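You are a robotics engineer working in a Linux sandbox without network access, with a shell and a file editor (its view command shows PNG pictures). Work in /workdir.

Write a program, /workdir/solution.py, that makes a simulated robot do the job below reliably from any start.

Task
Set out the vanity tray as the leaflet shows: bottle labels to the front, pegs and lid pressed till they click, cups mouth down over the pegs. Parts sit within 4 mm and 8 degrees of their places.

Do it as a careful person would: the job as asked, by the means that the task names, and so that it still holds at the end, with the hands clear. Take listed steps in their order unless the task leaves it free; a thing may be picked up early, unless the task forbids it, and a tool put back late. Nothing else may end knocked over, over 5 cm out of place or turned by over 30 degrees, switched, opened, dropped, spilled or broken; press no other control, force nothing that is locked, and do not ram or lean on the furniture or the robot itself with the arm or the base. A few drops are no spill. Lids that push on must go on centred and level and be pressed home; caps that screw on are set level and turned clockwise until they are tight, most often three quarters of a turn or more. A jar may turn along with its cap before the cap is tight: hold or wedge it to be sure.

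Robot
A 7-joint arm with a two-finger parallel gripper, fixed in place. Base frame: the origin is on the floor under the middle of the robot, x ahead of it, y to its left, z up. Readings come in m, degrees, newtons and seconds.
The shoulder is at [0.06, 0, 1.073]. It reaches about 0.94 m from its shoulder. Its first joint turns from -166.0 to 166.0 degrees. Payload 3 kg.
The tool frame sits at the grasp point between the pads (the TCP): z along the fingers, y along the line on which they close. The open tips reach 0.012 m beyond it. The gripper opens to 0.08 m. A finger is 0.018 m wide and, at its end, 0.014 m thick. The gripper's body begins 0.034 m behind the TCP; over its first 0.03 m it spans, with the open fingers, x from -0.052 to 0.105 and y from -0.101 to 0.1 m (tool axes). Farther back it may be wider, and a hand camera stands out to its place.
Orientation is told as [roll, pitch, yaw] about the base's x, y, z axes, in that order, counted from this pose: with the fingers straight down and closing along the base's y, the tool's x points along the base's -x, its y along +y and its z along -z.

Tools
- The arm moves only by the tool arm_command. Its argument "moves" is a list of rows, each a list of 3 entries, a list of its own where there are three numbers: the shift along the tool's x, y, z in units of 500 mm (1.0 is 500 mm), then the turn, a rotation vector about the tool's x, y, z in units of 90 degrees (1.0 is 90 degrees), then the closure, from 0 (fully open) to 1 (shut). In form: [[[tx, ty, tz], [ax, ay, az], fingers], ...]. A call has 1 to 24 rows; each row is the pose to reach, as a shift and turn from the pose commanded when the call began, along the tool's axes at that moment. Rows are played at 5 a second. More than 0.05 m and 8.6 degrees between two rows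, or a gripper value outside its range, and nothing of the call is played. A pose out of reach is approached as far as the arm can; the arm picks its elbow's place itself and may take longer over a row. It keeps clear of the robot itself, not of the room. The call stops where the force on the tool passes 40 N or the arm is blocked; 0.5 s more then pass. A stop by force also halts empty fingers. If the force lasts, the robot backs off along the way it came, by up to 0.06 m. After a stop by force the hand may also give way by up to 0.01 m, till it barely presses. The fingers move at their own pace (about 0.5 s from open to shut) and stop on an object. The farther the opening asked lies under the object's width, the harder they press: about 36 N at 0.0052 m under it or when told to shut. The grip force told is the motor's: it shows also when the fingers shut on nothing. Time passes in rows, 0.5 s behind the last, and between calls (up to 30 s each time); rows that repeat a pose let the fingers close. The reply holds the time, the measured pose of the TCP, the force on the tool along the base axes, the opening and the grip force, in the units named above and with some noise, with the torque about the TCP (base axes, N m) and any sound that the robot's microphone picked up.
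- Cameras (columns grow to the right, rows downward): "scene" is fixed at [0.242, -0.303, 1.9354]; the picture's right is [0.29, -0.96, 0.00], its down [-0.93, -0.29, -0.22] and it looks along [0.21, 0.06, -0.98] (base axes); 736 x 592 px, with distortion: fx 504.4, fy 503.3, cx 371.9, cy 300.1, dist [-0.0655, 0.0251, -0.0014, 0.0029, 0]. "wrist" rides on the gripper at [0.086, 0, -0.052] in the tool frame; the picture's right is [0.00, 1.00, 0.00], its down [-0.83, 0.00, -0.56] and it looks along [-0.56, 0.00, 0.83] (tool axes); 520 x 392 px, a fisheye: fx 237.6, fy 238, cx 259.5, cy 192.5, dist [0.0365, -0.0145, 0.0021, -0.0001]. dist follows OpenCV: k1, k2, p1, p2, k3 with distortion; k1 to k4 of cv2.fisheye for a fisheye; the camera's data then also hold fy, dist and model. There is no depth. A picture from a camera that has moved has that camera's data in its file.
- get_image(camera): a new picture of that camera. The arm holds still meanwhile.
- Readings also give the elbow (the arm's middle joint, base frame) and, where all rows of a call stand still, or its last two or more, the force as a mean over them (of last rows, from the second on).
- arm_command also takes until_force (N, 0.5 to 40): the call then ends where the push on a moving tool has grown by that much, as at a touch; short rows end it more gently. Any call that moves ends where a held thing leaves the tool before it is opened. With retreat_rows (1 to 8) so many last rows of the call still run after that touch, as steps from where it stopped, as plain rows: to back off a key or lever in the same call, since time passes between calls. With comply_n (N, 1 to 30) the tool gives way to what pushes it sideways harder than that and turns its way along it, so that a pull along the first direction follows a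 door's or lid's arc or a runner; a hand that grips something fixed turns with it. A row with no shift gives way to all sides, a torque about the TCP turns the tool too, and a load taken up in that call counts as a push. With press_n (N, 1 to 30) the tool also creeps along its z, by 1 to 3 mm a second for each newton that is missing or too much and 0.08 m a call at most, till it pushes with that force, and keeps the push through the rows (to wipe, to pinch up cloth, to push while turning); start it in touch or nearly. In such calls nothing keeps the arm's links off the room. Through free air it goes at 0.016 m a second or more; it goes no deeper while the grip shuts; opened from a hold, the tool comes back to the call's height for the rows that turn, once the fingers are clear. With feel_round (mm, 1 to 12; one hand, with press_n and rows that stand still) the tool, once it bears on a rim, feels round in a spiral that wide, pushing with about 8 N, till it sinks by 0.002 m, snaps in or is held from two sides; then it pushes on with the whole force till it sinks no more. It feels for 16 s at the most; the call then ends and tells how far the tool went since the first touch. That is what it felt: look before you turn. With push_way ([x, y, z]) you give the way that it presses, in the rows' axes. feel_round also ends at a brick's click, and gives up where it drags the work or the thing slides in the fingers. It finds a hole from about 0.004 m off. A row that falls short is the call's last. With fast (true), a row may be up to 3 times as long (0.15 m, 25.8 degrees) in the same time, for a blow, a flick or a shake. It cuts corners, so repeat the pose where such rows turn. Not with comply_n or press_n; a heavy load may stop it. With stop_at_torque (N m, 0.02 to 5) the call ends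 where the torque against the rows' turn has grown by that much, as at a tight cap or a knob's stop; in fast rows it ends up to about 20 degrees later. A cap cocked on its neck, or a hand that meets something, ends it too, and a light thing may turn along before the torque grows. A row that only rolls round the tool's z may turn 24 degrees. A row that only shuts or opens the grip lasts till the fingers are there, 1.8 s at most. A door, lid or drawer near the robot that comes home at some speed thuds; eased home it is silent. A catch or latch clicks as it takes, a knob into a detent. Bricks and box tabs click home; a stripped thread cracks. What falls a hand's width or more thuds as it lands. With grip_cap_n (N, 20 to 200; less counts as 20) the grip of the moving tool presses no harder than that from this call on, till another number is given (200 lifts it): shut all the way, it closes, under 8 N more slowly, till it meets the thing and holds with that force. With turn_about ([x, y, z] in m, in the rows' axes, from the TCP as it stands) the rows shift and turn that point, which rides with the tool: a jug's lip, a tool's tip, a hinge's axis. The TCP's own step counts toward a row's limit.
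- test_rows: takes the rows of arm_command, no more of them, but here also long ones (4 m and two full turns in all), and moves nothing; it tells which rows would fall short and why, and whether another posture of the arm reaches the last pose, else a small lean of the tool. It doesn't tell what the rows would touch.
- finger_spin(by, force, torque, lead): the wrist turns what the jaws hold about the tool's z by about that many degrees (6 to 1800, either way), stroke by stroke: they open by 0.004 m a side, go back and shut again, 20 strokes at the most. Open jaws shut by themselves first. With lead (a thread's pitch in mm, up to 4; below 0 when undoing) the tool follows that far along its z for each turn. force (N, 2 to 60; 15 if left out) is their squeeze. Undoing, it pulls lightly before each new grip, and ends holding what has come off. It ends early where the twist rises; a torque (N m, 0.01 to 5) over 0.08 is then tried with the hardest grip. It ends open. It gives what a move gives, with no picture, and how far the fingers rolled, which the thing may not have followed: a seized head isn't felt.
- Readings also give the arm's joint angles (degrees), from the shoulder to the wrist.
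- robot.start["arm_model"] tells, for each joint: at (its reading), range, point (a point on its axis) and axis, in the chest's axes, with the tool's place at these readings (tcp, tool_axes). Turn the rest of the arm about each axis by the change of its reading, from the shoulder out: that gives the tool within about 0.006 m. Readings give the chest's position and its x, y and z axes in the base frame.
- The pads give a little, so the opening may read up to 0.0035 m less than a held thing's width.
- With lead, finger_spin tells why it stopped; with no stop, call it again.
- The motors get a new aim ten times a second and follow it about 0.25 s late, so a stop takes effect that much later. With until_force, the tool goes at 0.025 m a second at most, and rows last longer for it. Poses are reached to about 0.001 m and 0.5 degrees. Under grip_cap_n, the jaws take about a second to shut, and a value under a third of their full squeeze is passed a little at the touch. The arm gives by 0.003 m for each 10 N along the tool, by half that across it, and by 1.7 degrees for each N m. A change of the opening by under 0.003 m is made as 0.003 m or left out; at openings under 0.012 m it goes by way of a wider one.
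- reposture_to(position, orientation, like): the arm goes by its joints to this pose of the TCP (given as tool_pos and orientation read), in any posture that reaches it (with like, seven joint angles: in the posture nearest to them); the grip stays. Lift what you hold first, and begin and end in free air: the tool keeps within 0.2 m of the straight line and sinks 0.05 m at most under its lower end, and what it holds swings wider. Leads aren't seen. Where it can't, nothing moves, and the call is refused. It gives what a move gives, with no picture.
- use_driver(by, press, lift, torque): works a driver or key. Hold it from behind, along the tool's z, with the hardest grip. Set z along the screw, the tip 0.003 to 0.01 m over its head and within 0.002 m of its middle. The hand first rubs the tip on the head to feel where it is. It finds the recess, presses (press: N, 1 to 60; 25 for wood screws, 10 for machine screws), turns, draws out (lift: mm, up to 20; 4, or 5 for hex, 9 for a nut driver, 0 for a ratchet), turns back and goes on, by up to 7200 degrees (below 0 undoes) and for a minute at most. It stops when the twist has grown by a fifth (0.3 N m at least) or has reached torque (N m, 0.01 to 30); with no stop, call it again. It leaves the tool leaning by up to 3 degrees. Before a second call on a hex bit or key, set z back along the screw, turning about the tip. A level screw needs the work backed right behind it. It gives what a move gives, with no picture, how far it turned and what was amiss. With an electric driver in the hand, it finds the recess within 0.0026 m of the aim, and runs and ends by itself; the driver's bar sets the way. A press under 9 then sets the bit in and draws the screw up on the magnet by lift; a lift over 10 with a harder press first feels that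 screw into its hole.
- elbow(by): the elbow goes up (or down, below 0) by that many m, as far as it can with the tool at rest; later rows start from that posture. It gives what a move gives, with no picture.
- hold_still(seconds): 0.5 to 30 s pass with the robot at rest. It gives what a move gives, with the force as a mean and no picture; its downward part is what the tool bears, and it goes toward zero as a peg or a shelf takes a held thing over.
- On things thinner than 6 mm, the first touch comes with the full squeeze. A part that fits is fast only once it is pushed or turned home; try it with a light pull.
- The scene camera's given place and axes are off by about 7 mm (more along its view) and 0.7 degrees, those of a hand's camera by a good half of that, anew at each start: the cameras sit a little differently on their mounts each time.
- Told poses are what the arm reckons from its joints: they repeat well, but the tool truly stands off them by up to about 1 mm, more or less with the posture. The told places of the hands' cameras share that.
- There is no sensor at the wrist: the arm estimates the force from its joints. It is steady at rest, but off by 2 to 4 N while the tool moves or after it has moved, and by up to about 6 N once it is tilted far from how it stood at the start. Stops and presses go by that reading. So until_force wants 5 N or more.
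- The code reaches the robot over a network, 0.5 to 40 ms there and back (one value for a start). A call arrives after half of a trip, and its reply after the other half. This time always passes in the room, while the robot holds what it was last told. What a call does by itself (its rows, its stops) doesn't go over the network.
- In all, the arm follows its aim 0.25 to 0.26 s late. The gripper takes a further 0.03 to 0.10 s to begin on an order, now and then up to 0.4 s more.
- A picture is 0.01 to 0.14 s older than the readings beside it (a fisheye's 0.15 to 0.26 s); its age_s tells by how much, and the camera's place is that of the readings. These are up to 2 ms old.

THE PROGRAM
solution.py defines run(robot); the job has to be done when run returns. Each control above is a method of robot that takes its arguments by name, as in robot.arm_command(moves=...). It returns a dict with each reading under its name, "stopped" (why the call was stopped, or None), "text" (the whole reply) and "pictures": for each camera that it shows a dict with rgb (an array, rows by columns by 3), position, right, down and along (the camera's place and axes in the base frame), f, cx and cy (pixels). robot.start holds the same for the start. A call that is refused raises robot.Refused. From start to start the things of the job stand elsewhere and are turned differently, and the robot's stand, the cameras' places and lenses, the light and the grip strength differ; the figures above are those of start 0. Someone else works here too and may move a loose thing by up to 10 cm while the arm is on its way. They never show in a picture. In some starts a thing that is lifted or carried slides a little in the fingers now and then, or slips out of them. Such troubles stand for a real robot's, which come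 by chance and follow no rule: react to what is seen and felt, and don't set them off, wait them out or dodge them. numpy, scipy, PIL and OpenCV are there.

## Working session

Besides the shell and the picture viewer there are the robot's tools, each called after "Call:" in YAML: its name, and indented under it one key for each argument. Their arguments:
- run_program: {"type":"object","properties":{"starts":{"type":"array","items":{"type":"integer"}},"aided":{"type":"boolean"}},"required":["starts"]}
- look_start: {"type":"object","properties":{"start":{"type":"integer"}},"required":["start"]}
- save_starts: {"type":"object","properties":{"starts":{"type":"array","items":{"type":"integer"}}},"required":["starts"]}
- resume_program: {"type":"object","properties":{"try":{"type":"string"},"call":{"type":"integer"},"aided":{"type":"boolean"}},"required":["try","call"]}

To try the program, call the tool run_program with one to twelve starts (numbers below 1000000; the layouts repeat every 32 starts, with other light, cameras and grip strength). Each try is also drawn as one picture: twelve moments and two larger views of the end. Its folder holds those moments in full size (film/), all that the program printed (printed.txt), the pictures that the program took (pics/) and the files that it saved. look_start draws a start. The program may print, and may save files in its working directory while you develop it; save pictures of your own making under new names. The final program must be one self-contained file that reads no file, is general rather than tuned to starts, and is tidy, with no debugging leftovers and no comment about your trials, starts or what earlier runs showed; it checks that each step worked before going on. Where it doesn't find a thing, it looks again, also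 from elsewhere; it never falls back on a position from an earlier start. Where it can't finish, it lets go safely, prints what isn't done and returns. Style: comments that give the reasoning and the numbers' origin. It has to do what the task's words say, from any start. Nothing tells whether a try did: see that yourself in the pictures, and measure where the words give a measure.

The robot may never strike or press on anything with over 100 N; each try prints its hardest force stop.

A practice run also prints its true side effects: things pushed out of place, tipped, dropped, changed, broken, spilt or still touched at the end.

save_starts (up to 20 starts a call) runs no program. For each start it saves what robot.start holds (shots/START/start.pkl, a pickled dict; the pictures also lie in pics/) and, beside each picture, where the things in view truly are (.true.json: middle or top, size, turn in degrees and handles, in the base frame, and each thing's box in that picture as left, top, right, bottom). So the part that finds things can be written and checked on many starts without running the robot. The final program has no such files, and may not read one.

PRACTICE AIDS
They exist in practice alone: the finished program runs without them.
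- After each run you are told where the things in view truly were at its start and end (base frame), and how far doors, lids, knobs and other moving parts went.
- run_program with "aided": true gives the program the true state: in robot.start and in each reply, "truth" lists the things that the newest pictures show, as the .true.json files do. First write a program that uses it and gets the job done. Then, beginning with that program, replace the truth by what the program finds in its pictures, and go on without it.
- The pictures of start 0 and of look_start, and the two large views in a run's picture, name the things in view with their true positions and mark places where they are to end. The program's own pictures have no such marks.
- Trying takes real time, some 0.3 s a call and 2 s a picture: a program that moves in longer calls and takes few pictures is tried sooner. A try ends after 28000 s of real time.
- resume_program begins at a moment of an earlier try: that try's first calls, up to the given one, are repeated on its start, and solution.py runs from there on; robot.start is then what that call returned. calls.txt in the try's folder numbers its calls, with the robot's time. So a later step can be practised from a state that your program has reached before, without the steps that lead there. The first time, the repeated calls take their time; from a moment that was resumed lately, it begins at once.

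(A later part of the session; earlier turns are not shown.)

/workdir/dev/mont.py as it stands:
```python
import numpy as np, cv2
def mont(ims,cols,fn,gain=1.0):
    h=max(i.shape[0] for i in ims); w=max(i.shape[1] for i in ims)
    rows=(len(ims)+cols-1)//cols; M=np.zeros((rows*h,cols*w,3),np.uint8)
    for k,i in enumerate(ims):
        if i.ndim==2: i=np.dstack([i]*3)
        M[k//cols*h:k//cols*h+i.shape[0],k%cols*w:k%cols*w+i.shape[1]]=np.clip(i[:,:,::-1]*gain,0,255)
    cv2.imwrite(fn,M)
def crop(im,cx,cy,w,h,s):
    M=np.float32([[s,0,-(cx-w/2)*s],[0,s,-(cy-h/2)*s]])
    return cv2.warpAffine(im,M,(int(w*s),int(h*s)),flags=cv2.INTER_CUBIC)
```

```bash
cd /workdir && cat src/e_arm.py src/f_plan.py
```

```text
# ----------------------------------------------------------------------------------------------
# The arm
# ----------------------------------------------------------------------------------------------

FINGERS_DOWN = np.diag([-1.0, 1.0, -1.0])   # the tool's axes at orientation [0, 0, 0]
FULL_OPENING = 0.08
STRETCHED = 27 * DEG    # joint 4 where upper arm and forearm are in line
SWIVEL = 0.25           # the elbow's readiness to swing aside, which it must near a straight wrist


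class Trouble(Exception):
    """A step did not go as planned; whoever asked for it looks again and tries anew."""


def tool_axes(yaw, tilt=0.0, roll=0.0):
    """Fingers down, then tilted so that the hand leans to its camera's side, then turned by yaw."""
    return Rotation.from_euler("xyz", [roll, -tilt, yaw]).as_matrix() @ FINGERS_DOWN


def tool_angles(T):
    roll, pitch, yaw = Rotation.from_matrix(T[:3, :3] @ FINGERS_DOWN).as_euler("xyz")
    return np.array([yaw, -pitch, roll])


def finger_shape(opening):
    """Both fingers in the tool frame: pads with straight backs, on links that slant outwards."""
    shape, half = Shape(), opening / MM / 2
    for side in (-1, 1):
        def section(inner, outer, z, width=18.0):
            return rectangle(width, outer - inner, z, y=side * (half + (inner + outer) / 2))
        shape.solid(section(0, 14, 12), section(0, 15, -7))
        shape.solid(section(0, 15, -7), section(12, 26, -22, 21))
        shape.solid(section(12, 26, -22, 21), section(12, 26, -34, 21))
    return shape


def hand_shape(spare=0.0):
    """The hand without its fingers in the tool frame, larger by spare (mm) on all sides."""
    def section(x0, x1, width, z):
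        return rectangle(x1 - x0 + 2 * spare, width + 2 * spare, z + spare, x=(x0 + x1) / 2)
    shape = Shape()
    shape.solid(section(-21, 21, 204, -34), section(-32, 32, 204, -100))    # body
    shape.solid(section(-52, 0, 36, -45), section(-52, 0, 36, -100))        # box on its back
    shape.solid(section(66, 108, 36, -38), section(66, 108, 36, -90))       # camera
    shape.solid(section(20, 80, 24, -62), section(20, 80, 24, -100))        # its bracket
    shape.solid(section(-45, 45, 200, -100), section(-45, 45, 200, -150))   # flange, grip, cable
    return shape.solid(circle(46 + spare, -150, sides=12), circle(46 + spare, -290, sides=12))


# What of the hand its own camera sees: the underside of the body.
PALM = Shape().solid(rectangle(46, 204, -34), rectangle(50, 204, -60))


class Chain:
    """The arm's kinematics, for many poses at once, with the elbow up (joint 3 near zero)."""

    def __init__(self, start):
        model, chest = start["arm_model"], np.array(start["chest position"])
        self.at = np.radians(model["at"])
        self.low, self.high = np.radians(model["range"]).T
        self.points = np.array(model["point"]) + chest
        self.axes = unit(np.array(model["axis"], float))
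        self.tool = pose(np.array(model["tcp"]) + chest, np.array(model["tool_axes"]).T)
        self.shoulder = self.points[1]

    def forward(self, joints):
        """Tool positions and axes, and a point on each joint's axis with its direction."""
        R, t = np.tile(np.eye(3), (len(joints), 1, 1)), np.zeros((len(joints), 3))
        points, axes = [], []
        for point, axis, angle in zip(self.points, self.axes, (joints - self.at).T):
            points.append(R @ point + t)
            axes.append(R @ axis)
            R = R @ Rotation.from_rotvec(np.outer(angle, axis)).as_matrix()
            t = points[-1] - R @ point
        return R @ self.tool[:3, 3] + t, R @ self.tool[:3, :3], np.stack(points, 1), np.stack(axes, 1)

    def polar(self, positions):
        x, y = (positions[..., i] - self.shoulder[i] for i in (0, 1))
        return np.arctan2(y, x), np.hypot(x, y)

    def solve(self, tools):
        """Joint angles for these tool poses, and which of them are reached with room to spare."""
        bearing = self.polar(tools[:, :3, 3])[0]
        joints = np.tile(np.radians([0, 20, 0, 110, 0, 50, 0.0]), (len(tools), 1))
        joints[:, 0] = bearing
        joints[:, 6] = bearing - np.arctan2(-tools[:, 0, 1], tools[:, 1, 1])
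        miss, busy = np.zeros(len(tools)), np.arange(len(tools))
        for _ in range(40):
            position, R, points, axes = self.forward(joints[busy])
            turn = Rotation.from_matrix(tools[busy, :3, :3] @ R.transpose(0, 2, 1)).as_rotvec()
            error = np.hstack([tools[busy, :3, 3] - position, 0.3 * turn])
            miss[busy] = np.linalg.norm(error, axis=1)
            J = np.concatenate([np.cross(axes, position[:, None] - points), 0.3 * axes], 2)
            J[:, 2] *= SWIVEL
            damped = J.transpose(0, 2, 1) @ J + (2e-5 + 0.01 * miss[busy, None, None]) * np.eye(6)
            step = (J @ np.linalg.solve(damped, error[..., None]))[..., 0]
            step[:, 2] *= SWIVEL
            joints[busy] += step / np.maximum(1, np.abs(step).max(1) / 0.4)[:, None]
            joints[busy, 3] = joints[busy, 3].clip(STRETCHED + 3 * DEG, None)
            busy = busy[miss[busy] > 0.3 * MM]
            if not len(busy):
                break
        middle = (self.low + self.high) / 2
        joints = middle + wrap(joints - middle)
        room = np.minimum(joints - self.low, self.high - joints)
        return joints, (miss < 0.5 * MM) & (room.min(1) > 4 * DEG) & (room[:, 6] > 10 * DEG)

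    def wrist_points(self, joints):
        """Points on the underside of the wrist housing and the forearm, taken as a row of balls."""
        _, _, points, axes = self.forward(joints)
        ball = np.vstack([circle(np.cos(a), -np.sin(a), sides=n)
                          for a, n in ((0, 12), (0.6, 10), (1.1, 6), (np.pi / 2, 1))])
        # How far back along the forearm, how far to its side, and the radius (m).
        balls = [(0, -0.01, 0.054), (0, 0.04, 0.056), (0, 0.085, 0.056), (0.06, 0.09, 0.045),
                 (0.13, 0.07, 0.045), (0.2, 0.02, 0.06), (0.27, 0, 0.062)]
        return np.concatenate([(points[:, 5] - back * axes[:, 4] + side * axes[:, 5])[:, None]
                               + radius * ball for back, side, radius in balls], 1)


class Arm:
    """Moves the tool through poses given in the base frame, and takes the hand's pictures."""

    def __init__(self, robot):
        self.robot = robot
        self.chain = Chain(robot.start)
        self.state = robot.start
        self.opening = self.width       # what the fingers are asked for with the next rows
        told = robot.start["pictures"]["wrist"]
        axes = Rotation.from_matrix(np.transpose([told["right"], told["down"], told["along"]]))
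        self.mount = inverse(self.tool) @ pose(told["position"], axes.as_matrix())

    @property
    def tool(self):
        roll, pitch, yaw = np.radians(self.state["orientation"])
        return pose(self.state["tool_pos"], tool_axes(yaw, -pitch, roll))

    @property
    def joints(self):
        return np.radians(self.state["joint angles"])

    @property
    def width(self):
        return self.state["width"]

    def look(self):
        # The camera's told pose and the tool's disagree by a millimetre or two. It is the tool
        # that has to get somewhere, so the camera's pose is reckoned from the tool's.
        picture = self.robot.get_image(camera="wrist")["pictures"]["wrist"]
        return View(picture, self.tool, self.mount, self.width)

    def command(self, rows, **options):
        self.state = self.robot.arm_command(
            moves=[[list(map(float, row[:3] / 0.5)), list(map(float, row[3:] / (90 * DEG))),
                    float(np.clip(1 - self.opening / FULL_OPENING, 0, 1))] for row in rows], **options)
        return self.state

    def follow(self, poses, stride=0.045, **options):
        """Goes straight from pose to pose; tells whether it got to the last one unstopped."""
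        path, last = [], self.tool
        for T in poses:
            distance, angle = gap(last, T)
            count = int(max(distance / stride, angle / (8.1 * DEG))) + 1
            turn = Rotation.from_matrix(last[:3, :3].T @ T[:3, :3]).as_rotvec()
            path += [pose(last[:3, 3] + share * (T[:3, 3] - last[:3, 3]),
                          last[:3, :3] @ rotation(share * turn))
                     for share in np.arange(1, count + 1) / count]
            last = T
        path.append(last)   # a still row, so that the next picture, which is old, shows no motion
        for first in range(0, len(path), 24):
            # Rows count from the commanded pose. Counting them from the measured one instead
            # also takes out what the last move fell short by.
            steps = [inverse(self.tool) @ T for T in path[first:first + 24]]
            self.command([np.append(T[:3, 3], Rotation.from_matrix(T[:3, :3]).as_rotvec())
                          for T in steps], **options)
            distance, angle = gap(self.tool, path[first:first + 24][-1])
            if self.state["stopped"] or distance > 8 * MM or angle > 3 * DEG:
                return False
        return True

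    def set_opening(self, opening, **options):
        self.opening = opening
        self.command([np.zeros(6)] * 2, **options)

    def tidy_elbow(self):
        """Brings the arm back to the posture that the plans assume, if it has drifted from it."""
        joints, reached = self.chain.solve(self.tool[None])
        if reached[0] and np.abs(joints[0] - self.joints).max() > 20 * DEG:
            try:
                self.state = self.robot.reposture_to(
                    position=self.state["tool_pos"], orientation=self.state["orientation"],
                    like=np.degrees(joints[0]).tolist())
            except self.robot.Refused:
                pass    # the posture that it has reaches this pose as well


# ----------------------------------------------------------------------------------------------
# Keeping clear of things
# ----------------------------------------------------------------------------------------------

HAND_SKIN = hand_shape(spare=3).skin(9 * MM)
FINGER_SKIN = finger_shape(2 * MM).skin(4 * MM)


def gripper_skin(opening):
    spread = np.sign(FINGER_SKIN) * [0, opening / 2 - MM, 0]
    return np.vstack([HAND_SKIN, FINGER_SKIN + spread])


class Terrain:
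    """The height of whatever stands on the counter. The hand only ever goes up and down between
    things, so a pose is free, with the whole way down to it, if the hand stays over this surface."""

    CELL = 2 * MM
    ORIGIN = np.array([-0.4, -1.2])
    MARGINS = (2, 4, 8, 14, 24)     # mm to the side

    def __init__(self, things, floor):
        self.height = np.full((900, 1200), floor, np.float32)
        for shape, T in things:
            corners = transform(T, shape.corners())
            (i0, j0), (i1, j1) = self.cells(corners.min(0) - 2 * MM), self.cells(corners.max(0) + 4 * MM)
            i, j = np.mgrid[i0:i1, j0:j1]
            top = corners[:, 2].max() + 0.01
            sky = np.stack([i * self.CELL + self.ORIGIN[0], j * self.CELL + self.ORIGIN[1],
                            np.full(i.shape, top)], -1).reshape(-1, 3)
            drop = shape.entry(transform(inverse(T), sky), transform(inverse(T), sky - UP), 0.5 * MM)
            self.height[i0:i1, j0:j1] = np.maximum(self.height[i0:i1, j0:j1], top - drop.reshape(i.shape))
        self.widened = {}

    def cells(self, points):
        index = np.rint((points[..., :2] - self.ORIGIN) / self.CELL).astype(int)
        return index[..., 0].clip(0, 899), index[..., 1].clip(0, 1199)

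    def headroom(self, points, margin):
        """For each set of points: how far it is above everything within margin (mm) of it."""
        if margin not in self.widened:
            disc = cv2.getStructuringElement(cv2.MORPH_ELLIPSE, (margin + 1, margin + 1))
            self.widened[margin] = cv2.dilate(self.height, disc)
        return (points[..., 2] - self.widened[margin][self.cells(points)]).min(-1)

    def margin(self, points):
        """For each set of points: the widest of the margins (mm) that it keeps, or 0."""
        kept, free = np.zeros(len(points)), np.arange(len(points))
        for margin in self.MARGINS:
            free = free[self.headroom(points[free], margin) > 0.5 * MM]
            kept[free] = margin
        return kept


def carried(tools, points):
    """Points of the tool frame, for each of many tool poses."""
    return points @ tools[:, :3, :3].transpose(0, 2, 1) + tools[:, None, :3, 3]


def plan_route(chain, terrain, start, joints, goal, skin):
    """Tool poses from start to goal that keep the skin points over everything, or None.

    The tool swings round the shoulder, so that the first joint does most of the work. Where that
    is out of reach, it is first drawn in to where the arm is most nimble, and turned there."""
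    end_joints, reached = chain.solve(goal[None])
    if not reached[0]:
        return None
    a, b = (np.array([*chain.polar(T[:3, 3]), T[2, 3], *tool_angles(T)]) for T in (start, goal))
    # Of the two ways round, take the one that the last joint's range allows.
    turn = (b[0] - a[0]) - (end_joints[0, 6] - joints[6])
    b[3] = a[3] + turn + wrap(b[3] - a[3] - turn)
    for radius in (None, 0.62, 0.5, 0.7):
        stations = [a, b]
        if radius:
            stations[1:1] = [np.array([s[0], radius, *s[2:]]) for s in (a, b)]
        course = [a]
        for p, q in zip(stations, stations[1:]):
            length = np.hypot((q[0] - p[0]) * max(p[1], q[1]), q[1] - p[1])
            rows = int(max(length / 0.043, np.linalg.norm(q[3:] - p[3:]) / (7.8 * DEG))) + 1
            course += list(np.linspace(p, q, 3 * rows + 1)[1:])     # three checks to a row
        tools = np.array([pose([chain.shoulder[0] + r * np.cos(bearing),
                                chain.shoulder[1] + r * np.sin(bearing), z], tool_axes(*angles))
                          for bearing, r, z, *angles in course])
        short = 0.025 - terrain.headroom(carried(tools, skin), 24)
        for _ in range(3):
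            need = np.maximum(tools[:, 2, 3] + short, min(a[2], b[2]))
            need[[0, -1]] = np.maximum(need[[0, -1]], [a[2], b[2]])
            need = cv2.dilate(need[None], np.ones((1, 7)))[0]
            # Up once and down once, and no higher than it takes.
            tools[:, 2, 3] = np.minimum(np.maximum.accumulate(need),
                                        np.maximum.accumulate(need[::-1])[::-1])
            way, reached = chain.solve(tools)
            short = np.maximum(0.01 - terrain.headroom(chain.wrist_points(way), 14), 0)
            if short.max() < MM:
                break
        if reached[3:].all() and short.max() < MM and np.abs(np.diff(way[3:, 6])).max(initial=0) < 1:
            # The arm lags behind its rows; it waits a row at either corner, so as not to cut it.
            return [tools[0], *tools[::3], tools[-1], goal]
    return None


# ----------------------------------------------------------------------------------------------
# Choosing grips
# ----------------------------------------------------------------------------------------------

@dataclass(eq=False)
class Grip:
    tool: np.ndarray    # in the part's frame
    hold: Hold
    cost: float

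    @property
    def opening(self):
        return (self.hold.width + 2 * self.hold.spare) * MM


@cache
def grips_of(kind):
    grips = []
    for hold in kind.holds:
        for tilt in np.radians(hold.tilts):
            # The tips end 12 mm beyond the TCP and are 18 mm wide.
            z = hold.tips + 12 * np.cos(tilt) + 9 * abs(np.sin(tilt))
            for off in {0, -hold.slack, hold.slack}:
                grips += [Grip(upright(hold.x * MM, 0, z * MM, yaw * DEG) @ pose((off * MM, 0, 0), tool_axes(0, tilt)),
                               hold, hold.cost + abs(tilt / (18 * DEG)) ** 1.5 + 2 * bool(off))
                          for yaw in hold.yaws]
    return grips


@dataclass
class Move:
    """One carry: into the seat, facing so (turn), or else aside, to stand at spot."""
    cost: float
    thing: Thing = None
    grip: Grip = None
    turn: float = None
    spot: np.ndarray = None


NO_MOVE = Move(np.inf)


class Planner:
    """Weighs the ways in which one part can be taken and set down. A cost of 1 is about as bad as
    a hand tilted by 18 degrees or passing within 8 mm of something."""

    CROWDING = {24: 0, 14: 0.3, 8: 1, 4: 2.5, 2: 6, 0: np.inf}  # the cost of each margin (mm)

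    def __init__(self, chain, world, thing, ignore=()):
        self.chain, self.world, self.thing = chain, world, thing
        self.terrain = world.terrain(thing, *ignore)
        self.grips = [grip for grip in grips_of(thing.kind) if grip not in thing.failed]
        self.seats = [world.seat(thing, turn) for turn in thing.turns]

    def costs(self, grips, poses):
        """How awkward each grip is with the part at each pose; inf where it can't be done."""
        costs = np.full((len(grips), len(poses)), np.inf)
        tools = (np.array(poses) @ np.reshape([grip.tool for grip in grips], (-1, 1, 4, 4))).reshape(-1, 4, 4)
        openings = np.repeat([grip.opening for grip in grips], len(poses))
        for opening in set(openings):
            # Round parts bring the hand to the same pose in many ways.
            index = np.flatnonzero(openings == opening)
            _, first, same = np.unique(tools[index].round(4) + 0.0, axis=0,
                                       return_index=True, return_inverse=True)
            batches = np.array_split(tools[index[first]], len(first) // 200 + 1)
            costs.flat[index] = np.concatenate([self.tool_costs(b, opening) for b in batches])[same.ravel()]
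        return costs

    def tool_costs(self, tools, opening):
        margins = self.terrain.margin(carried(tools, gripper_skin(opening)))
        costs = np.array([self.CROWDING[margin] for margin in margins], float)
        free = np.flatnonzero(np.isfinite(costs))
        if len(free):
            joints, reached = self.chain.solve(tools[free])
            wrist = self.chain.wrist_points(joints)
            costs[free[~reached | (self.terrain.headroom(wrist, 8) < 4 * MM)]] = np.inf
            # Corrections need room in the joints: mind a nearly stretched or tightly folded elbow.
            elbow = joints[:, 3] / DEG
            costs[free] += (np.maximum(0, 52 - elbow) / 9) ** 2 + np.maximum(0, elbow - 150) / 4
        return costs

    def own_costs(self, T):
        """Each grip's own cost; inf if with the part at T the hand would meet the part itself."""
        itself = Terrain([(self.thing.kind.shape, T)], 0)
        return np.array([grip.cost if itself.headroom(transform(T @ grip.tool, gripper_skin(grip.opening)), 2) > 0
                         else np.inf for grip in self.grips])

    @cached_property
    def taking(self):
        return self.costs(self.grips, [self.thing.pose])[:, 0] + self.own_costs(self.thing.pose)

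    @cached_property
    def seating(self):
        costs = np.full((len(self.grips), len(self.seats)), np.inf)
        final = np.flatnonzero([grip.hold.final for grip in self.grips])
        costs[final] = self.costs([self.grips[i] for i in final], self.seats)
        return costs

    def load(self, grip):
        """The skin of the hand with the part in it."""
        part = transform(inverse(grip.tool), self.thing.kind.shape.skin(7 * MM))
        return np.vstack([gripper_skin(grip.opening), part])

    def cheapest(self, costs, grips, goals):
        """Of a table of costs by grip and goal, the least one for which there is a way, too."""
        for i, j in np.stack(np.unravel_index(costs.argsort(None, kind="stable")[:12], costs.shape), 1):
            start, goal = self.thing.pose @ grips[i].tool, goals[j] @ grips[i].tool
            if np.isfinite(costs[i, j]) and plan_route(self.chain, self.terrain, start, self.chain.solve(start[None])[0][0],
                                                       goal, self.load(grips[i])):
                return costs[i, j], grips[i], j
        return np.inf, None, 0

    def direct(self):
        cost, grip, j = self.cheapest(self.taking[:, None] + self.seating, self.grips, self.seats)
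        return Move(cost, self.thing, grip, turn=self.thing.turns[j])

    def aside(self, places):
        """To one of these places, turned so that the part can be seated from there."""
        if not self.thing.kind.stands or not len(places):
            return NO_MOVE
        spots = [upright(*place, self.world.counter, yaw) for place in places for yaw in np.arange(12) * 30 * DEG]
        onward = self.seating.min(1) + self.own_costs(spots[0])
        first, second = self.taking.argsort()[:8], onward.argsort()[:8]
        # If the seat is hemmed in for now, any turn will do.
        later = np.minimum((self.costs([self.grips[i] for i in second], spots) + onward[second, None]).min(0), 20)
        grips = [self.grips[i] for i in first]
        cost, grip, j = self.cheapest(self.taking[first, None] + self.costs(grips, spots) + later, grips, spots)
        return Move(cost, self.thing, grip, spot=spots[j])

    def free_places(self, shun=()):
        """Roomy places within easy reach, where the counter is sure to be: amid the things as found."""
        size = np.linalg.norm(self.thing.kind.shape.corners()[:, :2], axis=1).max()
        places = np.mgrid[-0.2:1:0.015, -1:1:0.015].reshape(2, -1).T
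        places = places[self.world.extent.find_simplex(places) >= 0]
        low, tall = (cv2.distanceTransform((self.terrain.height < self.world.counter + height).astype(np.uint8),
                                           cv2.DIST_L2, 3)[self.terrain.cells(places)] * Terrain.CELL
                     for height in (2 * MM, 40 * MM))
        merit = np.minimum(tall, 0.12) - 0.5 * np.maximum(np.abs(self.chain.polar(places)[1] - 0.57) - 0.1, 0)
        for point in shun:
            merit -= np.maximum(0.22 - np.linalg.norm(places - point[:2], axis=1), 0)
        merit[low < size + 12 * MM] = -np.inf
        chosen = []
        while len(chosen) < 4 and np.isfinite(merit.max()):
            chosen.append(places[merit.argmax()])
            merit[np.linalg.norm(places - chosen[-1], axis=1) < 0.09] = -np.inf
        return chosen

    def ease(self):
        return self.taking.min() + self.seating.min()


def next_move(chain, world, thing):
    """The next carry on the way to having this part seated: straight there if that is easy enough,
    else to a place where it can be taken anew, or else of another part that is in the way."""
    planner = Planner(chain, world, thing)
    move = planner.direct()
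    if move.cost < 8:
        return move
    if np.isfinite(planner.ease()):
        move = min(move, planner.aside(planner.free_places()), key=lambda m: m.cost + 4 * (m.spot is not None))
    if move.cost < 14:
        return move
    ends = [thing.pose[:3, 3], planner.seats[0][:3, 3]]
    loose = [other for other in world.things.values() if other is not thing and other.seat
             and other.pose is not None and not other.seated and other.kind.stands]
    # Imagine all loose parts gone, then put back those that do no harm, the farthest first.
    loose.sort(key=lambda other: -np.linalg.norm(other.pose[:3, 3] - ends, axis=1).min())
    limit = Planner(chain, world, thing, loose).ease() + 3
    for other in list(loose) if planner.ease() > limit else []:
        rest = [each for each in loose if each is not other]
        if Planner(chain, world, thing, rest).ease() <= limit:
            loose = rest
    for other in reversed(loose) if planner.ease() > limit else []:
        clearing = Planner(chain, world, other)
        cleared = clearing.aside(clearing.free_places(shun=ends))
        if np.isfinite(cleared.cost):
            return cleared
    return move
```

```bash
cd /workdir && cat src/g_job.py src/z_run.py; cat dev/hook.py dev/build.sh dev/resume.py dev/calls.py dev/show.py dev/moves.py
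```

```text
# ----------------------------------------------------------------------------------------------
# The job
# ----------------------------------------------------------------------------------------------

class Job:
    def __init__(self, robot):
        self.arm = Arm(robot)
        self.world = World()
        self.holding = None     # the thing in the fingers ...
        self.held = None        # ... and its pose in the tool frame

    # Getting about ---------------------------------------------------------------------------

    def travel(self, goal):
        arm = self.arm
        skin = gripper_skin(max(arm.width, arm.opening))
        if self.holding:
            skin = np.vstack([skin, transform(self.held, self.holding.kind.shape.skin(7 * MM))])
        route = plan_route(arm.chain, self.world.terrain(self.holding), arm.tool, arm.joints, goal, skin)
        if route is None:
            raise Trouble("there is no way to get there")
        if not arm.follow(route):
            raise Trouble(f"the arm did not get there ({arm.state['stopped']})")

    def fly(self, position, yaw, tilt):
        """Takes a picture from high over everything; yaw counts from the bearing."""
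        arm = self.arm
        bearing, radius = arm.chain.polar(np.array(position))
        for radius in np.clip(radius, 0.40, 0.74) + np.array([0, -0.05, 0.05, -0.1, 0.1, -0.16]):
            place = arm.chain.shoulder[:2] + radius * np.array([np.cos(bearing), np.sin(bearing)])
            goal = pose([*place, position[2]], tool_axes(bearing + yaw, tilt))
            route = plan_route(arm.chain, self.world.terrain(), arm.tool, arm.joints, goal, gripper_skin(arm.width))
            if route:
                arm.follow(route)
                arm.tidy_elbow()
                break
        return arm.look()

    def lower(self, poses, force=6):
        """Goes gently through these poses till it touches; tells how far it stopped short."""
        arm = self.arm
        for _ in range(4):
            before = arm.tool
            # The force reading jumps by some newtons as the arm sets off, so a stop is a touch
            # only if a second try gets no farther.
            if arm.follow(poses, stride=4 * MM, until_force=force) or gap(before, arm.tool)[0] < 0.8 * MM:
                break
            note("   touch", arm.state["stopped"], round(1000 * (arm.tool[2, 3] - poses[-1][2, 3]), 1), arm.state["ft_force"])
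            poses = poses[-1:]
        return arm.tool[2, 3] - poses[-1][2, 3]

    # Surveying -------------------------------------------------------------------------------

    def find_tray(self):
        self.arm.follow([shifted(self.arm.tool, (1.12 - self.arm.tool[2, 3]) * UP)])
        tray = self.world.tray
        for bearing in np.radians([20, -20, 55, -55, 0]):
            out = np.array([np.cos(bearing), np.sin(bearing)])
            view = self.fly((*(self.arm.chain.shoulder[:2] + 0.52 * out), 1.14), 0, -10 * DEG)
            search = Search([view], upright(*0.5 * out, COUNTER, bearing), (1.0, 1.2), 5 * MM)
            for T in search.candidates(tray, 3):
                T, fit = fit_pose(TRAY.shape, T, [view], [0.01, 0.01, 0.01, 0.01, 0.01, 0.05], (5, 3, 2))
                if fit.support > 0.6 and fit.count > 250:
                    tray.pose = upright(*T[:2, 3], COUNTER, yaw_of(T))
                    return view
        raise Trouble("the tray is nowhere to be seen")

    def calibrate(self, views):
        """Finds how the hand camera really sits, and the tray, from pictures taken all round it."""
        def placing(step):
            mount = self.arm.mount @ pose(step[:3], rotation(step[3:6]))
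            tray = nudged(start, step[6:], pose(start[:3, 3]))
            return [(view, view.tool @ mount, tray) for view in views]

        start = self.world.tray.pose
        # The mount is off by about 4 mm and 0.4 degrees; the tray lies flat on the counter.
        sigma = [5 * MM] * 3 + [0.5 * DEG] * 3 + [0.01, 0.01, 2 * MM, 0, 0, 2 * DEG]
        fit = fit_edges(TRAY.shape, placing, sigma, (12, 9, 6, 4, 3, 2, 2))
        for view, camera, tray in placing(fit.step):
            view.camera = camera
        self.arm.mount = inverse(view.tool) @ camera
        self.world.tray.pose, self.world.counter = tray, tray[2, 3]
        return fit

    def survey(self):
        views = [self.find_tray()]
        tray = self.world.tray
        over = transform(tray.pose, (0, -0.04, 0.29))
        views += [self.fly(over, yaw * DEG, tilt * DEG) for yaw, tilt in ((-85, 0), (0, 18), (0, -25), (90, 0), (175, 0))]
        self.calibrate(views)
        for x, y, yaw, tilt in [(0.44, 0, 175, -22), (0.22, 0.02, 175, -22), (-0.2, 0.1, 175, -22), (-0.42, 0.08, 175, -22),
                                (-0.44, -0.12, 0, -15), (-0.22, -0.16, 0, -15), (0.2, -0.16, 0, -15), (0.44, -0.14, 0, -15)]:
            views.append(self.fly(transform(tray.pose, (x, y, 0.34)), yaw * DEG, tilt * DEG))
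        self.world.take_stock(views)
        self.world.extent = Delaunay([thing.pose[:2, 3] for thing in self.world.things.values() if thing.pose is not None])

    def relocate(self, thing, view):
        """Seeks a thing that is not where it was."""
        world, last = self.world, thing.pose
        views = [view]
        for yaw in (0, 180, 90):
            views.append(self.fly((*last[:2, 3], world.counter + 0.3), yaw * DEG, -20 * DEG))
            search = Search(views, upright(*last[:2, 3], world.counter), (0.36, 0.36), 2 * MM, world.obstacles(thing))
            T, rating = world.best(thing, search.candidates(thing, 6, foot=(last[2, 3] - world.counter) / MM), views)
            note("   relocate", thing.name, rating, T is not None and (T[:3, 3] - last[:3, 3]) * 1000)
            if rating > 0.35:
                thing.pose, thing.label = T, 0
                return
        raise Trouble(f"the {thing.name} is lost")

    # Taking ----------------------------------------------------------------------------------

    def over(self, thing, tool):
        """The tool raised till its finger tips are clear of the thing's top."""
        top = transform(thing.pose, thing.kind.shape.corners())[:, 2].max()
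        return shifted(tool, max(top + 0.03 - tool[2, 3], 0.02) * UP)

    def approach(self, move):
        """Hovers over the part and looks; tells whether it is as the move was planned for."""
        thing, world, planned = move.thing, self.world, move.thing.pose
        self.arm.opening = move.grip.opening
        self.travel(self.over(thing, planned @ move.grip.tool))
        view = self.arm.look()
        T, rating = world.refine(thing, planned, [view])
        note(f"  hover {thing.name} rating {rating:.2f} shift", 1000 * (T[:3, 3] - planned[:3, 3]), round(wrap(yaw_of(T) - yaw_of(planned)) / DEG, 1))
        if rating < FOUND:
            self.relocate(thing, view)
            return False
        world.put(thing, T)
        if thing.kind is BOTTLE:
            face_label(thing, [view], world.obstacles(thing))
        distance, angle = gap(planned, thing.pose)
        return distance < 4 * MM and angle < 7 * DEG

    def take(self, move):
        thing, arm, grip = move.thing, self.arm, move.grip
        tool = thing.pose @ grip.tool
        short = self.lower([shifted(tool, (arm.tool[2, 3] - tool[2, 3]) * UP), tool], force=8)
        if short > 3 * MM:
            raise Trouble("the hand met something on its way down")
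        kind = thing.kind
        arm.set_opening((grip.hold.width - kind.dent) * MM if kind.dent else 0, grip_cap_n=kind.squeeze)
        note(f"  grip short {short * 1000:.1f} width {arm.width * 1000:.1f} of {grip.hold.width} force {arm.state['gripper_force']}")
        # The pads give, and so the opening reads up to 3.5 mm under the width.
        if not -5 < arm.width / MM - grip.hold.width + (kind.dent or 0) < 3:
            raise Trouble("the fingers did not close on it")
        self.holding, self.held, thing.host = thing, inverse(arm.tool) @ thing.pose, None
        view = arm.look()
        T, fit = fit_pose(thing.kind.shape, thing.pose, [view], [MM, MM, 0.3 * MM, 0.5 * DEG, 0.5 * DEG, 2 * DEG],
                          (5, 3, 2, 2), self.world.obstacles(thing))
        note(f"  closed support {fit.support:.2f} n {fit.count}", 1000 * fit.step[:3], fit.step[3:] / DEG)
        self.held = inverse(view.tool) @ T

    def gauge(self, view):
        """Finds how the part sits in the fingers now."""
        thing = self.holding
        sigma = [1.5 * MM, 0.5 * MM, 1.5 * MM, 1 * DEG, 2 * DEG, 1 * DEG]
        T, fit = fit_pose(thing.kind.shape, view.tool @ self.held, [view], sigma, (8, 5, 3, 2, 2),
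                          self.world.obstacles(thing), frame=view.tool)
        note(f"  gauge support {fit.support:.2f} n {fit.count}", 1000 * fit.step[:3], fit.step[3:] / DEG, "foot", 1000 * (T[:3, 3] - (view.tool @ self.held)[:3, 3]))
        thing.pose = T
        if thing.kind is BOTTLE:
            thing.label = 0
            face_label(thing, [view])
            note("  label", round(wrap(yaw_of(thing.pose) - yaw_of(T)) / DEG))
        self.held = inverse(view.tool) @ thing.pose

    # Setting down ----------------------------------------------------------------------------

    def clear_of(self, tool, room):
        """The tool raised till the part that it holds is so far over all that is under it."""
        part = transform(tool @ self.held, self.holding.kind.shape.skin(7 * MM))
        return shifted(tool, (room - self.world.terrain(self.holding).headroom(part, 2)) * UP)

    def release(self, move):
        thing, arm = self.holding, self.arm
        thing.pose = arm.tool @ self.held
        arm.set_opening(move.grip.opening)
        self.holding = None
        arm.follow([self.over(thing, arm.tool)], stride=0.012)

    def set_aside(self, move):
        self.travel(self.clear_of(move.spot @ inverse(self.held), 0.015))
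        self.gauge(self.arm.look())
        goal = move.spot @ inverse(self.held)
        self.lower([shifted(goal, 0.01 * UP), shifted(goal, -3 * MM * UP)])
        self.release(move)
        move.thing.pose = move.spot

    def seat(self, move):
        thing, arm, world = move.thing, self.arm, self.world
        host = world.things[thing.seat[0]]

        def aim(height):
            return shifted(world.seat(thing, move.turn) @ inverse(self.held), height * UP)

        def miss():
            """From the part's foot to its place."""
            return world.seat(thing)[:3, 3] - (arm.tool @ self.held)[:3, 3]

        def check():
            view = arm.look()
            self.gauge(view)
            T, rating = world.refine(host, host.pose, [view], 1.5 * MM)
            note(f"  host {rating:.2f}", 1000 * (T[:3, 3] - host.pose[:3, 3]))
            world.put(host, T)

        rim = thing.depth * MM
        self.travel(self.clear_of(aim(0), 0.015))
        check()
        arm.follow([aim(arm.tool[2, 3] - aim(0)[2, 3]), aim(rim + 5 * MM)], stride=0.012)
        check()
        arm.follow([aim(rim + 3.5 * MM)])
        for _ in range(3):
            note("   miss", 1000 * miss(), round(gap(arm.tool, aim(0))[1] / DEG, 1))
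            if np.linalg.norm(miss()[:2]) < 0.3 * MM:
                break
            arm.follow([shifted(arm.tool, miss() + (rim + 2 * MM) * UP)])
        self.lower([shifted(arm.tool, miss() - 3 * MM * UP)])
        note("  lowered", 1000 * miss(), "of", thing.depth, arm.state["ft_force"])
        down = (arm.tool[:3, :3].T @ -UP).tolist()
        if thing.clicks:
            state = arm.command([np.zeros(6)] * 10, press_n=25, push_way=down)
            note("  pressed", state.get("heard"), 1000 * miss(), state["ft_force"], state.get("mean force"))
        if -miss()[2] > rim - 2.5 * MM:
            state = arm.command([np.zeros(6)] * 3, press_n=22 if thing.clicks else 8, feel_round=3, push_way=down)
            note("  felt", (state["stopped"] or "")[:50], state.get("heard"), 1000 * miss())
        self.release(move)
        view = arm.look()
        seat = world.seat(thing, move.turn)
        T, fit = fit_pose(thing.kind.shape, seat, [view], [1.5 * MM, 1.5 * MM, 3 * MM, 1.5 * DEG, 1.5 * DEG, 3 * DEG], (6, 4, 2, 2), world.obstacles(thing))
        note(f"  check support {fit.support:.2f} n {fit.count}", 1000 * fit.step[:3], fit.step[3:] / DEG)
        thing.pose, thing.seated, thing.host = seat, True, host

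    def see_to(self, thing):
        for _ in range(8):
            if thing.seated:
                return
            move = next_move(self.arm.chain, self.world, thing)
            if move.grip is None:
                raise Trouble(f"there is no way to take the {thing.name}")
            note(move.thing.name, "aside" if move.spot is not None else "seat", "cost %.1f" % move.cost, "width", move.grip.hold.width, "angles", (tool_angles(move.grip.tool) / DEG).round(), "call", _n())
            if self.approach(move):
                self.take(move)
                self.seat(move) if move.spot is None else self.set_aside(move)

    def work(self):
        self.survey()
        for thing in self.world.things.values():
            if thing.seat:
                self.see_to(thing)


def run(robot):
    Job(robot).work()


# ---- development logging (never in the final file)
import pickle as _pickle, traceback as _tb, base64 as _b64
_LOG = {"pics": [], "calls": [], "states": {}}
_STATE = None
#STATE
_BASE = _STATE["call"] if _STATE else 0
def _n(): return _BASE + len(_LOG["calls"])
class _Spy:
    def __init__(s, r): s.r = r; s.start = _STATE["start"] if _STATE else r.start; s.Refused = r.Refused
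    def __getattr__(s, n):
        def call(**kw):
            out = getattr(s.r, n)(**kw)
            j = _JOB[0]
            if n == "get_image":
                _LOG["pics"].append(dict(width=j.arm.width, tool=j.arm.tool, truth=out.get("truth"), call=_n() + 1, camera=kw["camera"],
                    poses={k: t.pose for k, t in j.world.things.items()}, holding=j.holding and j.holding.name, held=j.held))
            _LOG["calls"].append((n, kw, {k: v for k, v in out.items() if k not in ("pictures", "truth")}))
            if out.get("heard"): note("   HEARD", out["heard"], "call", _n())
            if out.get("stopped") and "as much as was asked" not in out["stopped"] and "bears again" not in out["stopped"]: note("   STOPPED", out["stopped"][:150], "call", _n())
            return out
        return call
_JOB = []
_init = Job.__init__
def _init2(self, robot):
    _JOB.append(self); _init(self, robot)
    if _STATE:
        self.arm.state, self.arm.opening, self.arm.mount = _STATE["arm"]
        self.world.counter = _STATE["counter"]; self.world.extent = Delaunay(_STATE["extent"])
        for k, (p, host, seated, label) in _STATE["things"].items():
            t = self.world.things[k]; t.pose, t.host, t.seated, t.label = p, host and self.world.things[host], seated, label
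        self.survey = lambda: None
Job.__init__ = _init2
_see = Job.see_to
def _see2(self, thing):
    if not thing.seated:
        w, a = self.world, self.arm
        st = {k: v for k, v in a.robot.start.items() if k not in ("pictures", "truth")}
        st["pictures"] = {"wrist": {k: v for k, v in a.robot.start["pictures"]["wrist"].items() if k != "rgb"}}
        _LOG["states"].setdefault(thing.name, dict(call=_n(), start=st, arm=({k: v for k, v in a.state.items() if k not in ("pictures", "truth")}, a.opening, a.mount),
            counter=w.counter, extent=w.extent.points, things={k: (t.pose, t.host and t.host.name, t.seated, t.label) for k, t in w.things.items()}))
    if _STATE and _STATE.get("only") and thing.name not in _STATE["only"]: return
    _see(self, thing)
Job.see_to = _see2
_run = run
def run(robot):
    np.set_printoptions(precision=1, suppress=True, linewidth=200)
    try:
        _run(_Spy(robot))
    except Exception:
        print(_tb.format_exc()); raise
    finally:
        j = _JOB[0]
        _LOG.update(base=_BASE, mount=j.arm.mount, tray=j.world.tray.pose, counter=j.world.counter, start={k: v for k, v in j.arm.robot.start.items() if k != "pictures"})
        _pickle.dump(_LOG, open("log.pkl", "wb"))

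_NOTES = []
def note(*w):
    _NOTES.append(" ".join(str(x) for x in w)); open("notes.txt", "w").write("\n".join(_NOTES) + "\n")
#!/bin/bash
cd /workdir; cat src/[a-z]_*.py > solution.py
if [ "$1" != final ]; then cat dev/hook.py >> solution.py; fi
python3 -c "import ast;ast.parse(open('solution.py').read())"
import sys,pickle,base64
# dev/resume.py RUN PART [only parts...] : puts the Job's state before PART into solution.py
S=pickle.load(open(sys.argv[1]+'/log.pkl','rb'))['states'][sys.argv[2]]
S['only']=sys.argv[3:]
s=open('/workdir/solution.py').read()
open('/workdir/solution.py','w').write(s.replace('#STATE','_STATE = _pickle.loads(_b64.b64decode(%r))'%base64.b64encode(pickle.dumps(S))))
print('resume at call',S['call'])
import sys,pickle,numpy as np
L=pickle.load(open(sys.argv[1]+'/log.pkl','rb')); a,b=int(sys.argv[2]),int(sys.argv[3])
np.set_printoptions(precision=1,suppress=True)
for i,(n,kw,o) in enumerate(L['calls'],1+L.get('base',0)):
    if a<=i<=b:
        if n=='get_image': print(i,'picture'); continue
        print(i,n[:7],len(kw.get('moves',[])),{k:v for k,v in kw.items() if k not in('moves','push_way')},np.array(kw['moves'][-1][0])*500 if 'moves' in kw else '',o['tool_pos'],o['orientation'],o['ft_force'],o['width'],o['gripper_force'],(o['stopped'] or '')[:60],o.get('heard',''))
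# dev/show.py RUN THING call... : the pictures with the believed pose of THING drawn in (after the picture's own fit)
exec(open('/workdir/dev/common.py').read())
L,V=load_run(sys.argv[1]); W=make_things(); ims=[]
names=sys.argv[2].split(','); calls=list(map(int,sys.argv[3:]))
for i,v in enumerate(V):
    if v.meta['call'] in calls or (len(calls)==2 and calls[1]<0 and calls[0]<=v.meta['call']<=-calls[1]):
        nxt=V[min(i+1,len(V)-1)].meta; items=[]
        for n in names:
            T=v.tool@nxt['held'] if v.meta['holding']==n else v.meta['poses'][n]
            items.append((W[n].kind.shape,T))
        im=overlay(v,items,s=1.25,box=(260,196,440,392)); cv2.putText(im,str(v.meta['call']),(5,20),0,0.7,(255,255,0),2); ims.append(im)
mont(ims,3,'tmp/o.png')
# things that truly changed place between pictures while not held
exec(open('/workdir/dev/common.py').read())
for d in sys.argv[1:]:
    L=pickle.load(open(d+'/log.pkl','rb')); last={}; heldsince=set()
    for m in L['pics']:
        if m['holding']: heldsince.add(TN[m['holding']])
        for t in m['truth'] or []:
            k=t['name']
            if k in('rinse cup','cup peg'): continue
            if k in last and not (k in heldsince) and (np.linalg.norm(np.subtract(t['centre'],last[k][1]['centre']))>0.0025 or abs(t['tilt']-last[k][1]['tilt'])>3):
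                print(d,k,'between',last[k][0],m['call'],last[k][1]['centre'],last[k][1]['yaw'],'->',t['centre'],t['yaw'],'tilt',t['tilt'])
            last[k]=(m['call'],t)
            if not m['holding']: heldsince.discard(k)
```

```bash
cd /workdir && cat dev/common.py; ls; ls runs; ls start0/pics
```

```text
import sys,glob,pickle,json,os,time
sys.path.insert(0,'/workdir/dev')
for f in sorted(glob.glob('/workdir/src/[a-y]_*.py')):
    exec(compile(open(f).read(),f,'exec'),globals())
from mont import *
np.set_printoptions(precision=4,suppress=True,linewidth=170)
def overlay(view,items,s=4,box=None,gain=1.3,size=None,others=()):
    pts=[view.visible_edges(sh,T,others)[1] for sh,T in items]
    allp=np.vstack(pts)
    if box is None:
        if len(allp)==0: return np.zeros((10,10,3),np.uint8)
        lo,hi=allp.min(0)-8,allp.max(0)+8; c=(lo+hi)/2; w,h=hi-lo
        if size: s=size/max(w,h); w=h=max(w,h)
    else: c=np.array(box[:2]); w,h=box[2:]
    im=crop(np.clip(view.rgb*gain,0,255).astype(np.uint8),c[0],c[1],w,h,s)
    cols=[(255,0,0),(0,255,0),(0,80,255),(255,0,255),(255,255,0),(0,255,255)]
    for k,p in enumerate(pts):
        for u in (p-(c-[w/2,h/2]))*s: cv2.circle(im,(int(u[0]*16),int(u[1]*16)),16 if s>1.6 else 8,cols[k%6],-1,cv2.LINE_AA,4)
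    return im
def ortho(view,T,xr,yr,z,s):
    X,Y=np.meshgrid(np.arange(xr[0],xr[1],1/s),np.arange(yr[1],yr[0],-1/s))
    px,ok=view.project(transform(T,np.stack([X,Y,0*X+z],-1)*MM))
    return view.sample(px,view.rgb,cv2.INTER_CUBIC)*ok[...,None]
def fit_shape(builder,par,T,views,reaches=(5,4,3,2,2),fixed=(),psig=(4,4,0,0,0,5),others=()):
    keys=[k for k in par if k not in fixed]; par=dict(par)
    sig=np.concatenate([np.array(psig)*np.array([MM]*3+[DEG]*3),np.full(len(keys),3.0)])+1e-9
    for reach in reaches:
        sh=builder(**par); M=[]
        for v in views:
            eye=transform(inverse(T),v.eye); P,tn,ho=sh.edges(eye); k=~sh.hides(eye,P,-0.4*MM); k[k]=v.clear(transform(T,P[k]),others)
            _,px,nr,ho=v.visible_edges(sh,T,others); o,s=v.steps(px,nr,ho,reach); M.append((v,eye,k,nr,(px*nr).sum(1)+o,s))
        def res(z):
            d=z*sig; s2=builder(**{**par,**{k:par[k]+d[6+i] for i,k in enumerate(keys)}}); T2=nudged(T,d[:6],pose(T[:3,3]))
            return np.concatenate([(v.project(transform(T2,s2.edges(eye)[0][k]))[0]*nr).sum(1)-f for v,eye,k,nr,f,s in M])
        z=np.zeros(len(sig)); r=res(z); J=[]
        for e in np.eye(len(z)):
            try: J.append((res(2e-3*e)-r)/2e-3)
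            except Exception: J.append((res(-2e-3*e)-r)/-2e-3)
        J=np.stack(J,1); w0=np.concatenate([m[5] for m in M])
        for k in np.geomspace(reach*.6,0.5,6):
            w=w0/(1+((r+J@z)/k)**2)**2; H=J.T@(J*w[:,None])+np.eye(len(z)); z=-np.linalg.solve(H,J.T@(w*r))
        d=z*sig; T=nudged(T,d[:6],pose(T[:3,3]))
        for i,k in enumerate(keys): par[k]+=d[6+i]
    sd=np.sqrt(np.diag(np.linalg.inv(H)))*sig
    print('  pos',T[:3,3],round(yaw_of(T)/DEG,1),' '.join(f'{k}={par[k]:.1f}({sd[6+i]:.1f})' for i,k in enumerate(keys)),'support %.2f'%((w0*(abs(r+J@z)<.8)).mean()))
    return par,T
def load_run(d,first=0,last=None):
    L=pickle.load(open(d+'/log.pkl','rb')); views=[]
    fs=sorted(glob.glob(d+'/pics/*_wrist.png'),key=lambda f:int(os.path.basename(f).split('_')[0]))
    metas=[m for m in L['pics'] if m['camera']=='wrist']; fs=fs[len(fs)-len(metas):]
    for f,m in list(zip(fs,metas))[first:last]:
        p=json.load(open(f[:-4]+'.json')); p['rgb']=cv2.imread(f)[:,:,::-1].copy()
        if 'tool' in m: v=View(p,m['tool'],L['mount'],m['width'])
        else:
            told=pose(p['position'],Rotation.from_matrix(np.transpose([p['right'],p['down'],p['along']])).as_matrix())
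            v=View(p,told@inverse(L['mount']),L['mount']@L['mount_error'],m['width'])
        v.meta=m; v.file=f; views.append(v)
    return L,views
def truth_of(L):
    out=[]
    for tr in [L['start'].get('truth')]+[m['truth'] for m in L['pics']]:
        if not tr: continue
        if isinstance(tr,dict):
            lists=[tr['things']] if 'things' in tr else [x['things'] if isinstance(x,dict) else x for x in tr.values()]
        else: lists=[tr]
        for l in lists:
            for t in l:
                if 'centre' in t and not any(o['name']==t['name'] and np.linalg.norm(np.subtract(o['centre'],t['centre']))<0.005 for o in out): out.append(t)
    return out
SURVEYS={int(d.split('start')[1]):d for d in sorted(glob.glob('/workdir/runs/00[78]_start*'))}
TN={'caddy':'amenity caddy','dispenser':'hand wash dispenser','yellow carton':'shower cap carton','pink carton':'cotton bud carton','teal kit':'teal dental kit','orange kit':'orange dental kit','soap':'lavender soap','shampoo':'shampoo miniature','shower gel':'shower gel miniature','body lotion':'body lotion miniature','left cup':'rinse cup','right cup':'rinse cup','dish':'china soap dish','conditioner':'conditioner miniature','jar':'cotton pad jar','comb':'comb carton','sign':'welcome sign','left peg':'cup peg','right peg':'cup peg','lid':'wooden jar lid'}
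def truth_err(th,tr):
    c=transform(th.pose,(th.kind.shape.corners().min(0)+th.kind.shape.corners().max(0))/2)
    ts=[t for t in tr if t['name']==TN.get(th.name)]
    if not ts: return None
    t=min(ts,key=lambda t:np.linalg.norm(c-t['centre']))
    per=360 if th.kind is BOTTLE else th.kind.period
    return (c-t['centre'])*1000, (wrap(yaw_of(th.pose)/DEG-t['yaw'],per) if per else 0)
def judge(view,sh,T,size=380,others=(),gain=1.3):
    P,px,nr,ho=view.visible_edges(sh,T,others); o,s=view.steps(px,nr,ho,2)
    if not len(px): return np.zeros((size,size,3),np.uint8)
    lo,hi=px.min(0)-8,px.max(0)+8; c=(lo+hi)/2; w=max(hi-lo); k=size/w
    g=view.rgb*gain if gain else 255*(view.rgb/255)**0.55
    im=crop(np.clip(g,0,255).astype(np.uint8),c[0],c[1],w,w,k)
    for u,oo,ss in zip((px-(c-w/2))*k,o,s): cv2.circle(im,(int(u[0]*16),int(u[1]*16)),20,(0,255,0) if ss>0.5 and abs(oo)<0.8 else (255,255,0) if ss>0.5 else (255,0,0),-1,cv2.LINE_AA,4)
    return im
def fit_groups(builder,par,groups,reaches=(4,3,2,2),fixed=()):
    """groups: [ [(view, T_world)], psig, others(list per view) ]; each group's poses move together in the part's own frame"""
    keys=[k for k in par if k not in fixed]; par=dict(par); G=len(groups)
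    sig=np.concatenate([np.array(g[1])*np.array([MM]*3+[DEG]*3) for g in groups]+[np.full(len(keys),2.0)])+1e-9
    D=[np.eye(4) for g in groups]
    for reach in reaches:
        sh=builder(**par); M=[]
        for gi,g in enumerate(groups):
            for v,T0,others in g[0]:
                T=T0@D[gi]; eye=transform(inverse(T),v.eye); P,tn,ho=sh.edges(eye); k=~sh.hides(eye,P,-0.4*MM); k[k]=v.clear(transform(T,P[k]),others)
                _,px,nr,ho=v.visible_edges(sh,T,others); o,s=v.steps(px,nr,ho,reach); M.append((gi,T,v,eye,k,nr,(px*nr).sum(1)+o,s))
        def res(z):
            d=z*sig; s2=builder(**{**par,**{k:par[k]+d[6*G+i] for i,k in enumerate(keys)}})
            return np.concatenate([(v.project(transform(T@pose(d[6*gi:6*gi+3],rotation(d[6*gi+3:6*gi+6])),s2.edges(eye)[0][k]))[0]*nr).sum(1)-f for gi,T,v,eye,k,nr,f,s in M])
        z=np.zeros(len(sig)); r=res(z); J=[]
        for e in np.eye(len(z)):
            try: J.append((res(2e-3*e)-r)/2e-3)
            except Exception: J.append((res(-2e-3*e)-r)/-2e-3)
        J=np.stack(J,1); w0=np.concatenate([m[-1] for m in M])
        for k in np.geomspace(reach*.6,0.5,6):
            w=w0/(1+((r+J@z)/k)**2)**2; H=J.T@(J*w[:,None])+np.eye(len(z)); z=-np.linalg.solve(H,J.T@(w*r))
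        d=z*sig
        for gi in range(G): D[gi]=D[gi]@pose(d[6*gi:6*gi+3],rotation(d[6*gi+3:6*gi+6]))
        for i,k in enumerate(keys): par[k]+=d[6*G+i]
    sd=np.sqrt(np.diag(np.linalg.inv(H)))*sig
    print('  ',' '.join(f'{k}={par[k]:.1f}({sd[6*G+i]:.1f})' for i,k in enumerate(keys)),'support %.2f'%((w0*(abs(r+J@z)<.8)).mean()), [ (x[:3,3]*1000).round(1).tolist() for x in D])
    return par,D
def groups_of(V,n,W):
    """hover view; closed+gauge views (same pose in the hand); later views of it seated"""
    idx=[i for i,v in enumerate(V) if v.meta['holding']==n]
    oth=lambda v:[(W[k].kind.shape,p) for k,p in v.meta['poses'].items() if k!=n and p is not None]
    hv=V[idx[0]-1]; held=V[idx[0]+1].meta['held']; yaw=3 if W[n].kind.period else 0
    G=[([(hv,V[idx[0]].meta['poses'][n],oth(hv))],(2,2,.2,0,0,yaw)),([(V[i],V[i].tool@held,oth(V[i])) for i in idx[:2]],(2,2,.3,.2,.2,yaw))]
    T=V[min(idx[-1]+2,len(V)-1)].meta['poses'][n]
    later=[v for v in V[idx[-1]+1:] if np.linalg.norm(v.eye-T[:3,3])<0.24 and len(v.visible_edges(W[n].kind.shape,T,oth(v))[0])>30]
    later=later[:1]+later[1::max(1,len(later)//6)]
    return G+[([(v,T,oth(v)) for v in later],(2,2,.5,0.2,0.2,yaw))]
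dev
pics
runs
shots
solution.py
src
start0
tmp
002_start1
004_start0
005_start0
006_start0
007_start0
007_start7
008_start1
008_start10
008_start11
008_start2
008_start3
008_start4
008_start5
008_start6
008_start8
008_start9
009_start0
010_start0
011_start0
012_start0
000_scene.json
000_scene.png
000_wrist.json
000_wrist.png
```

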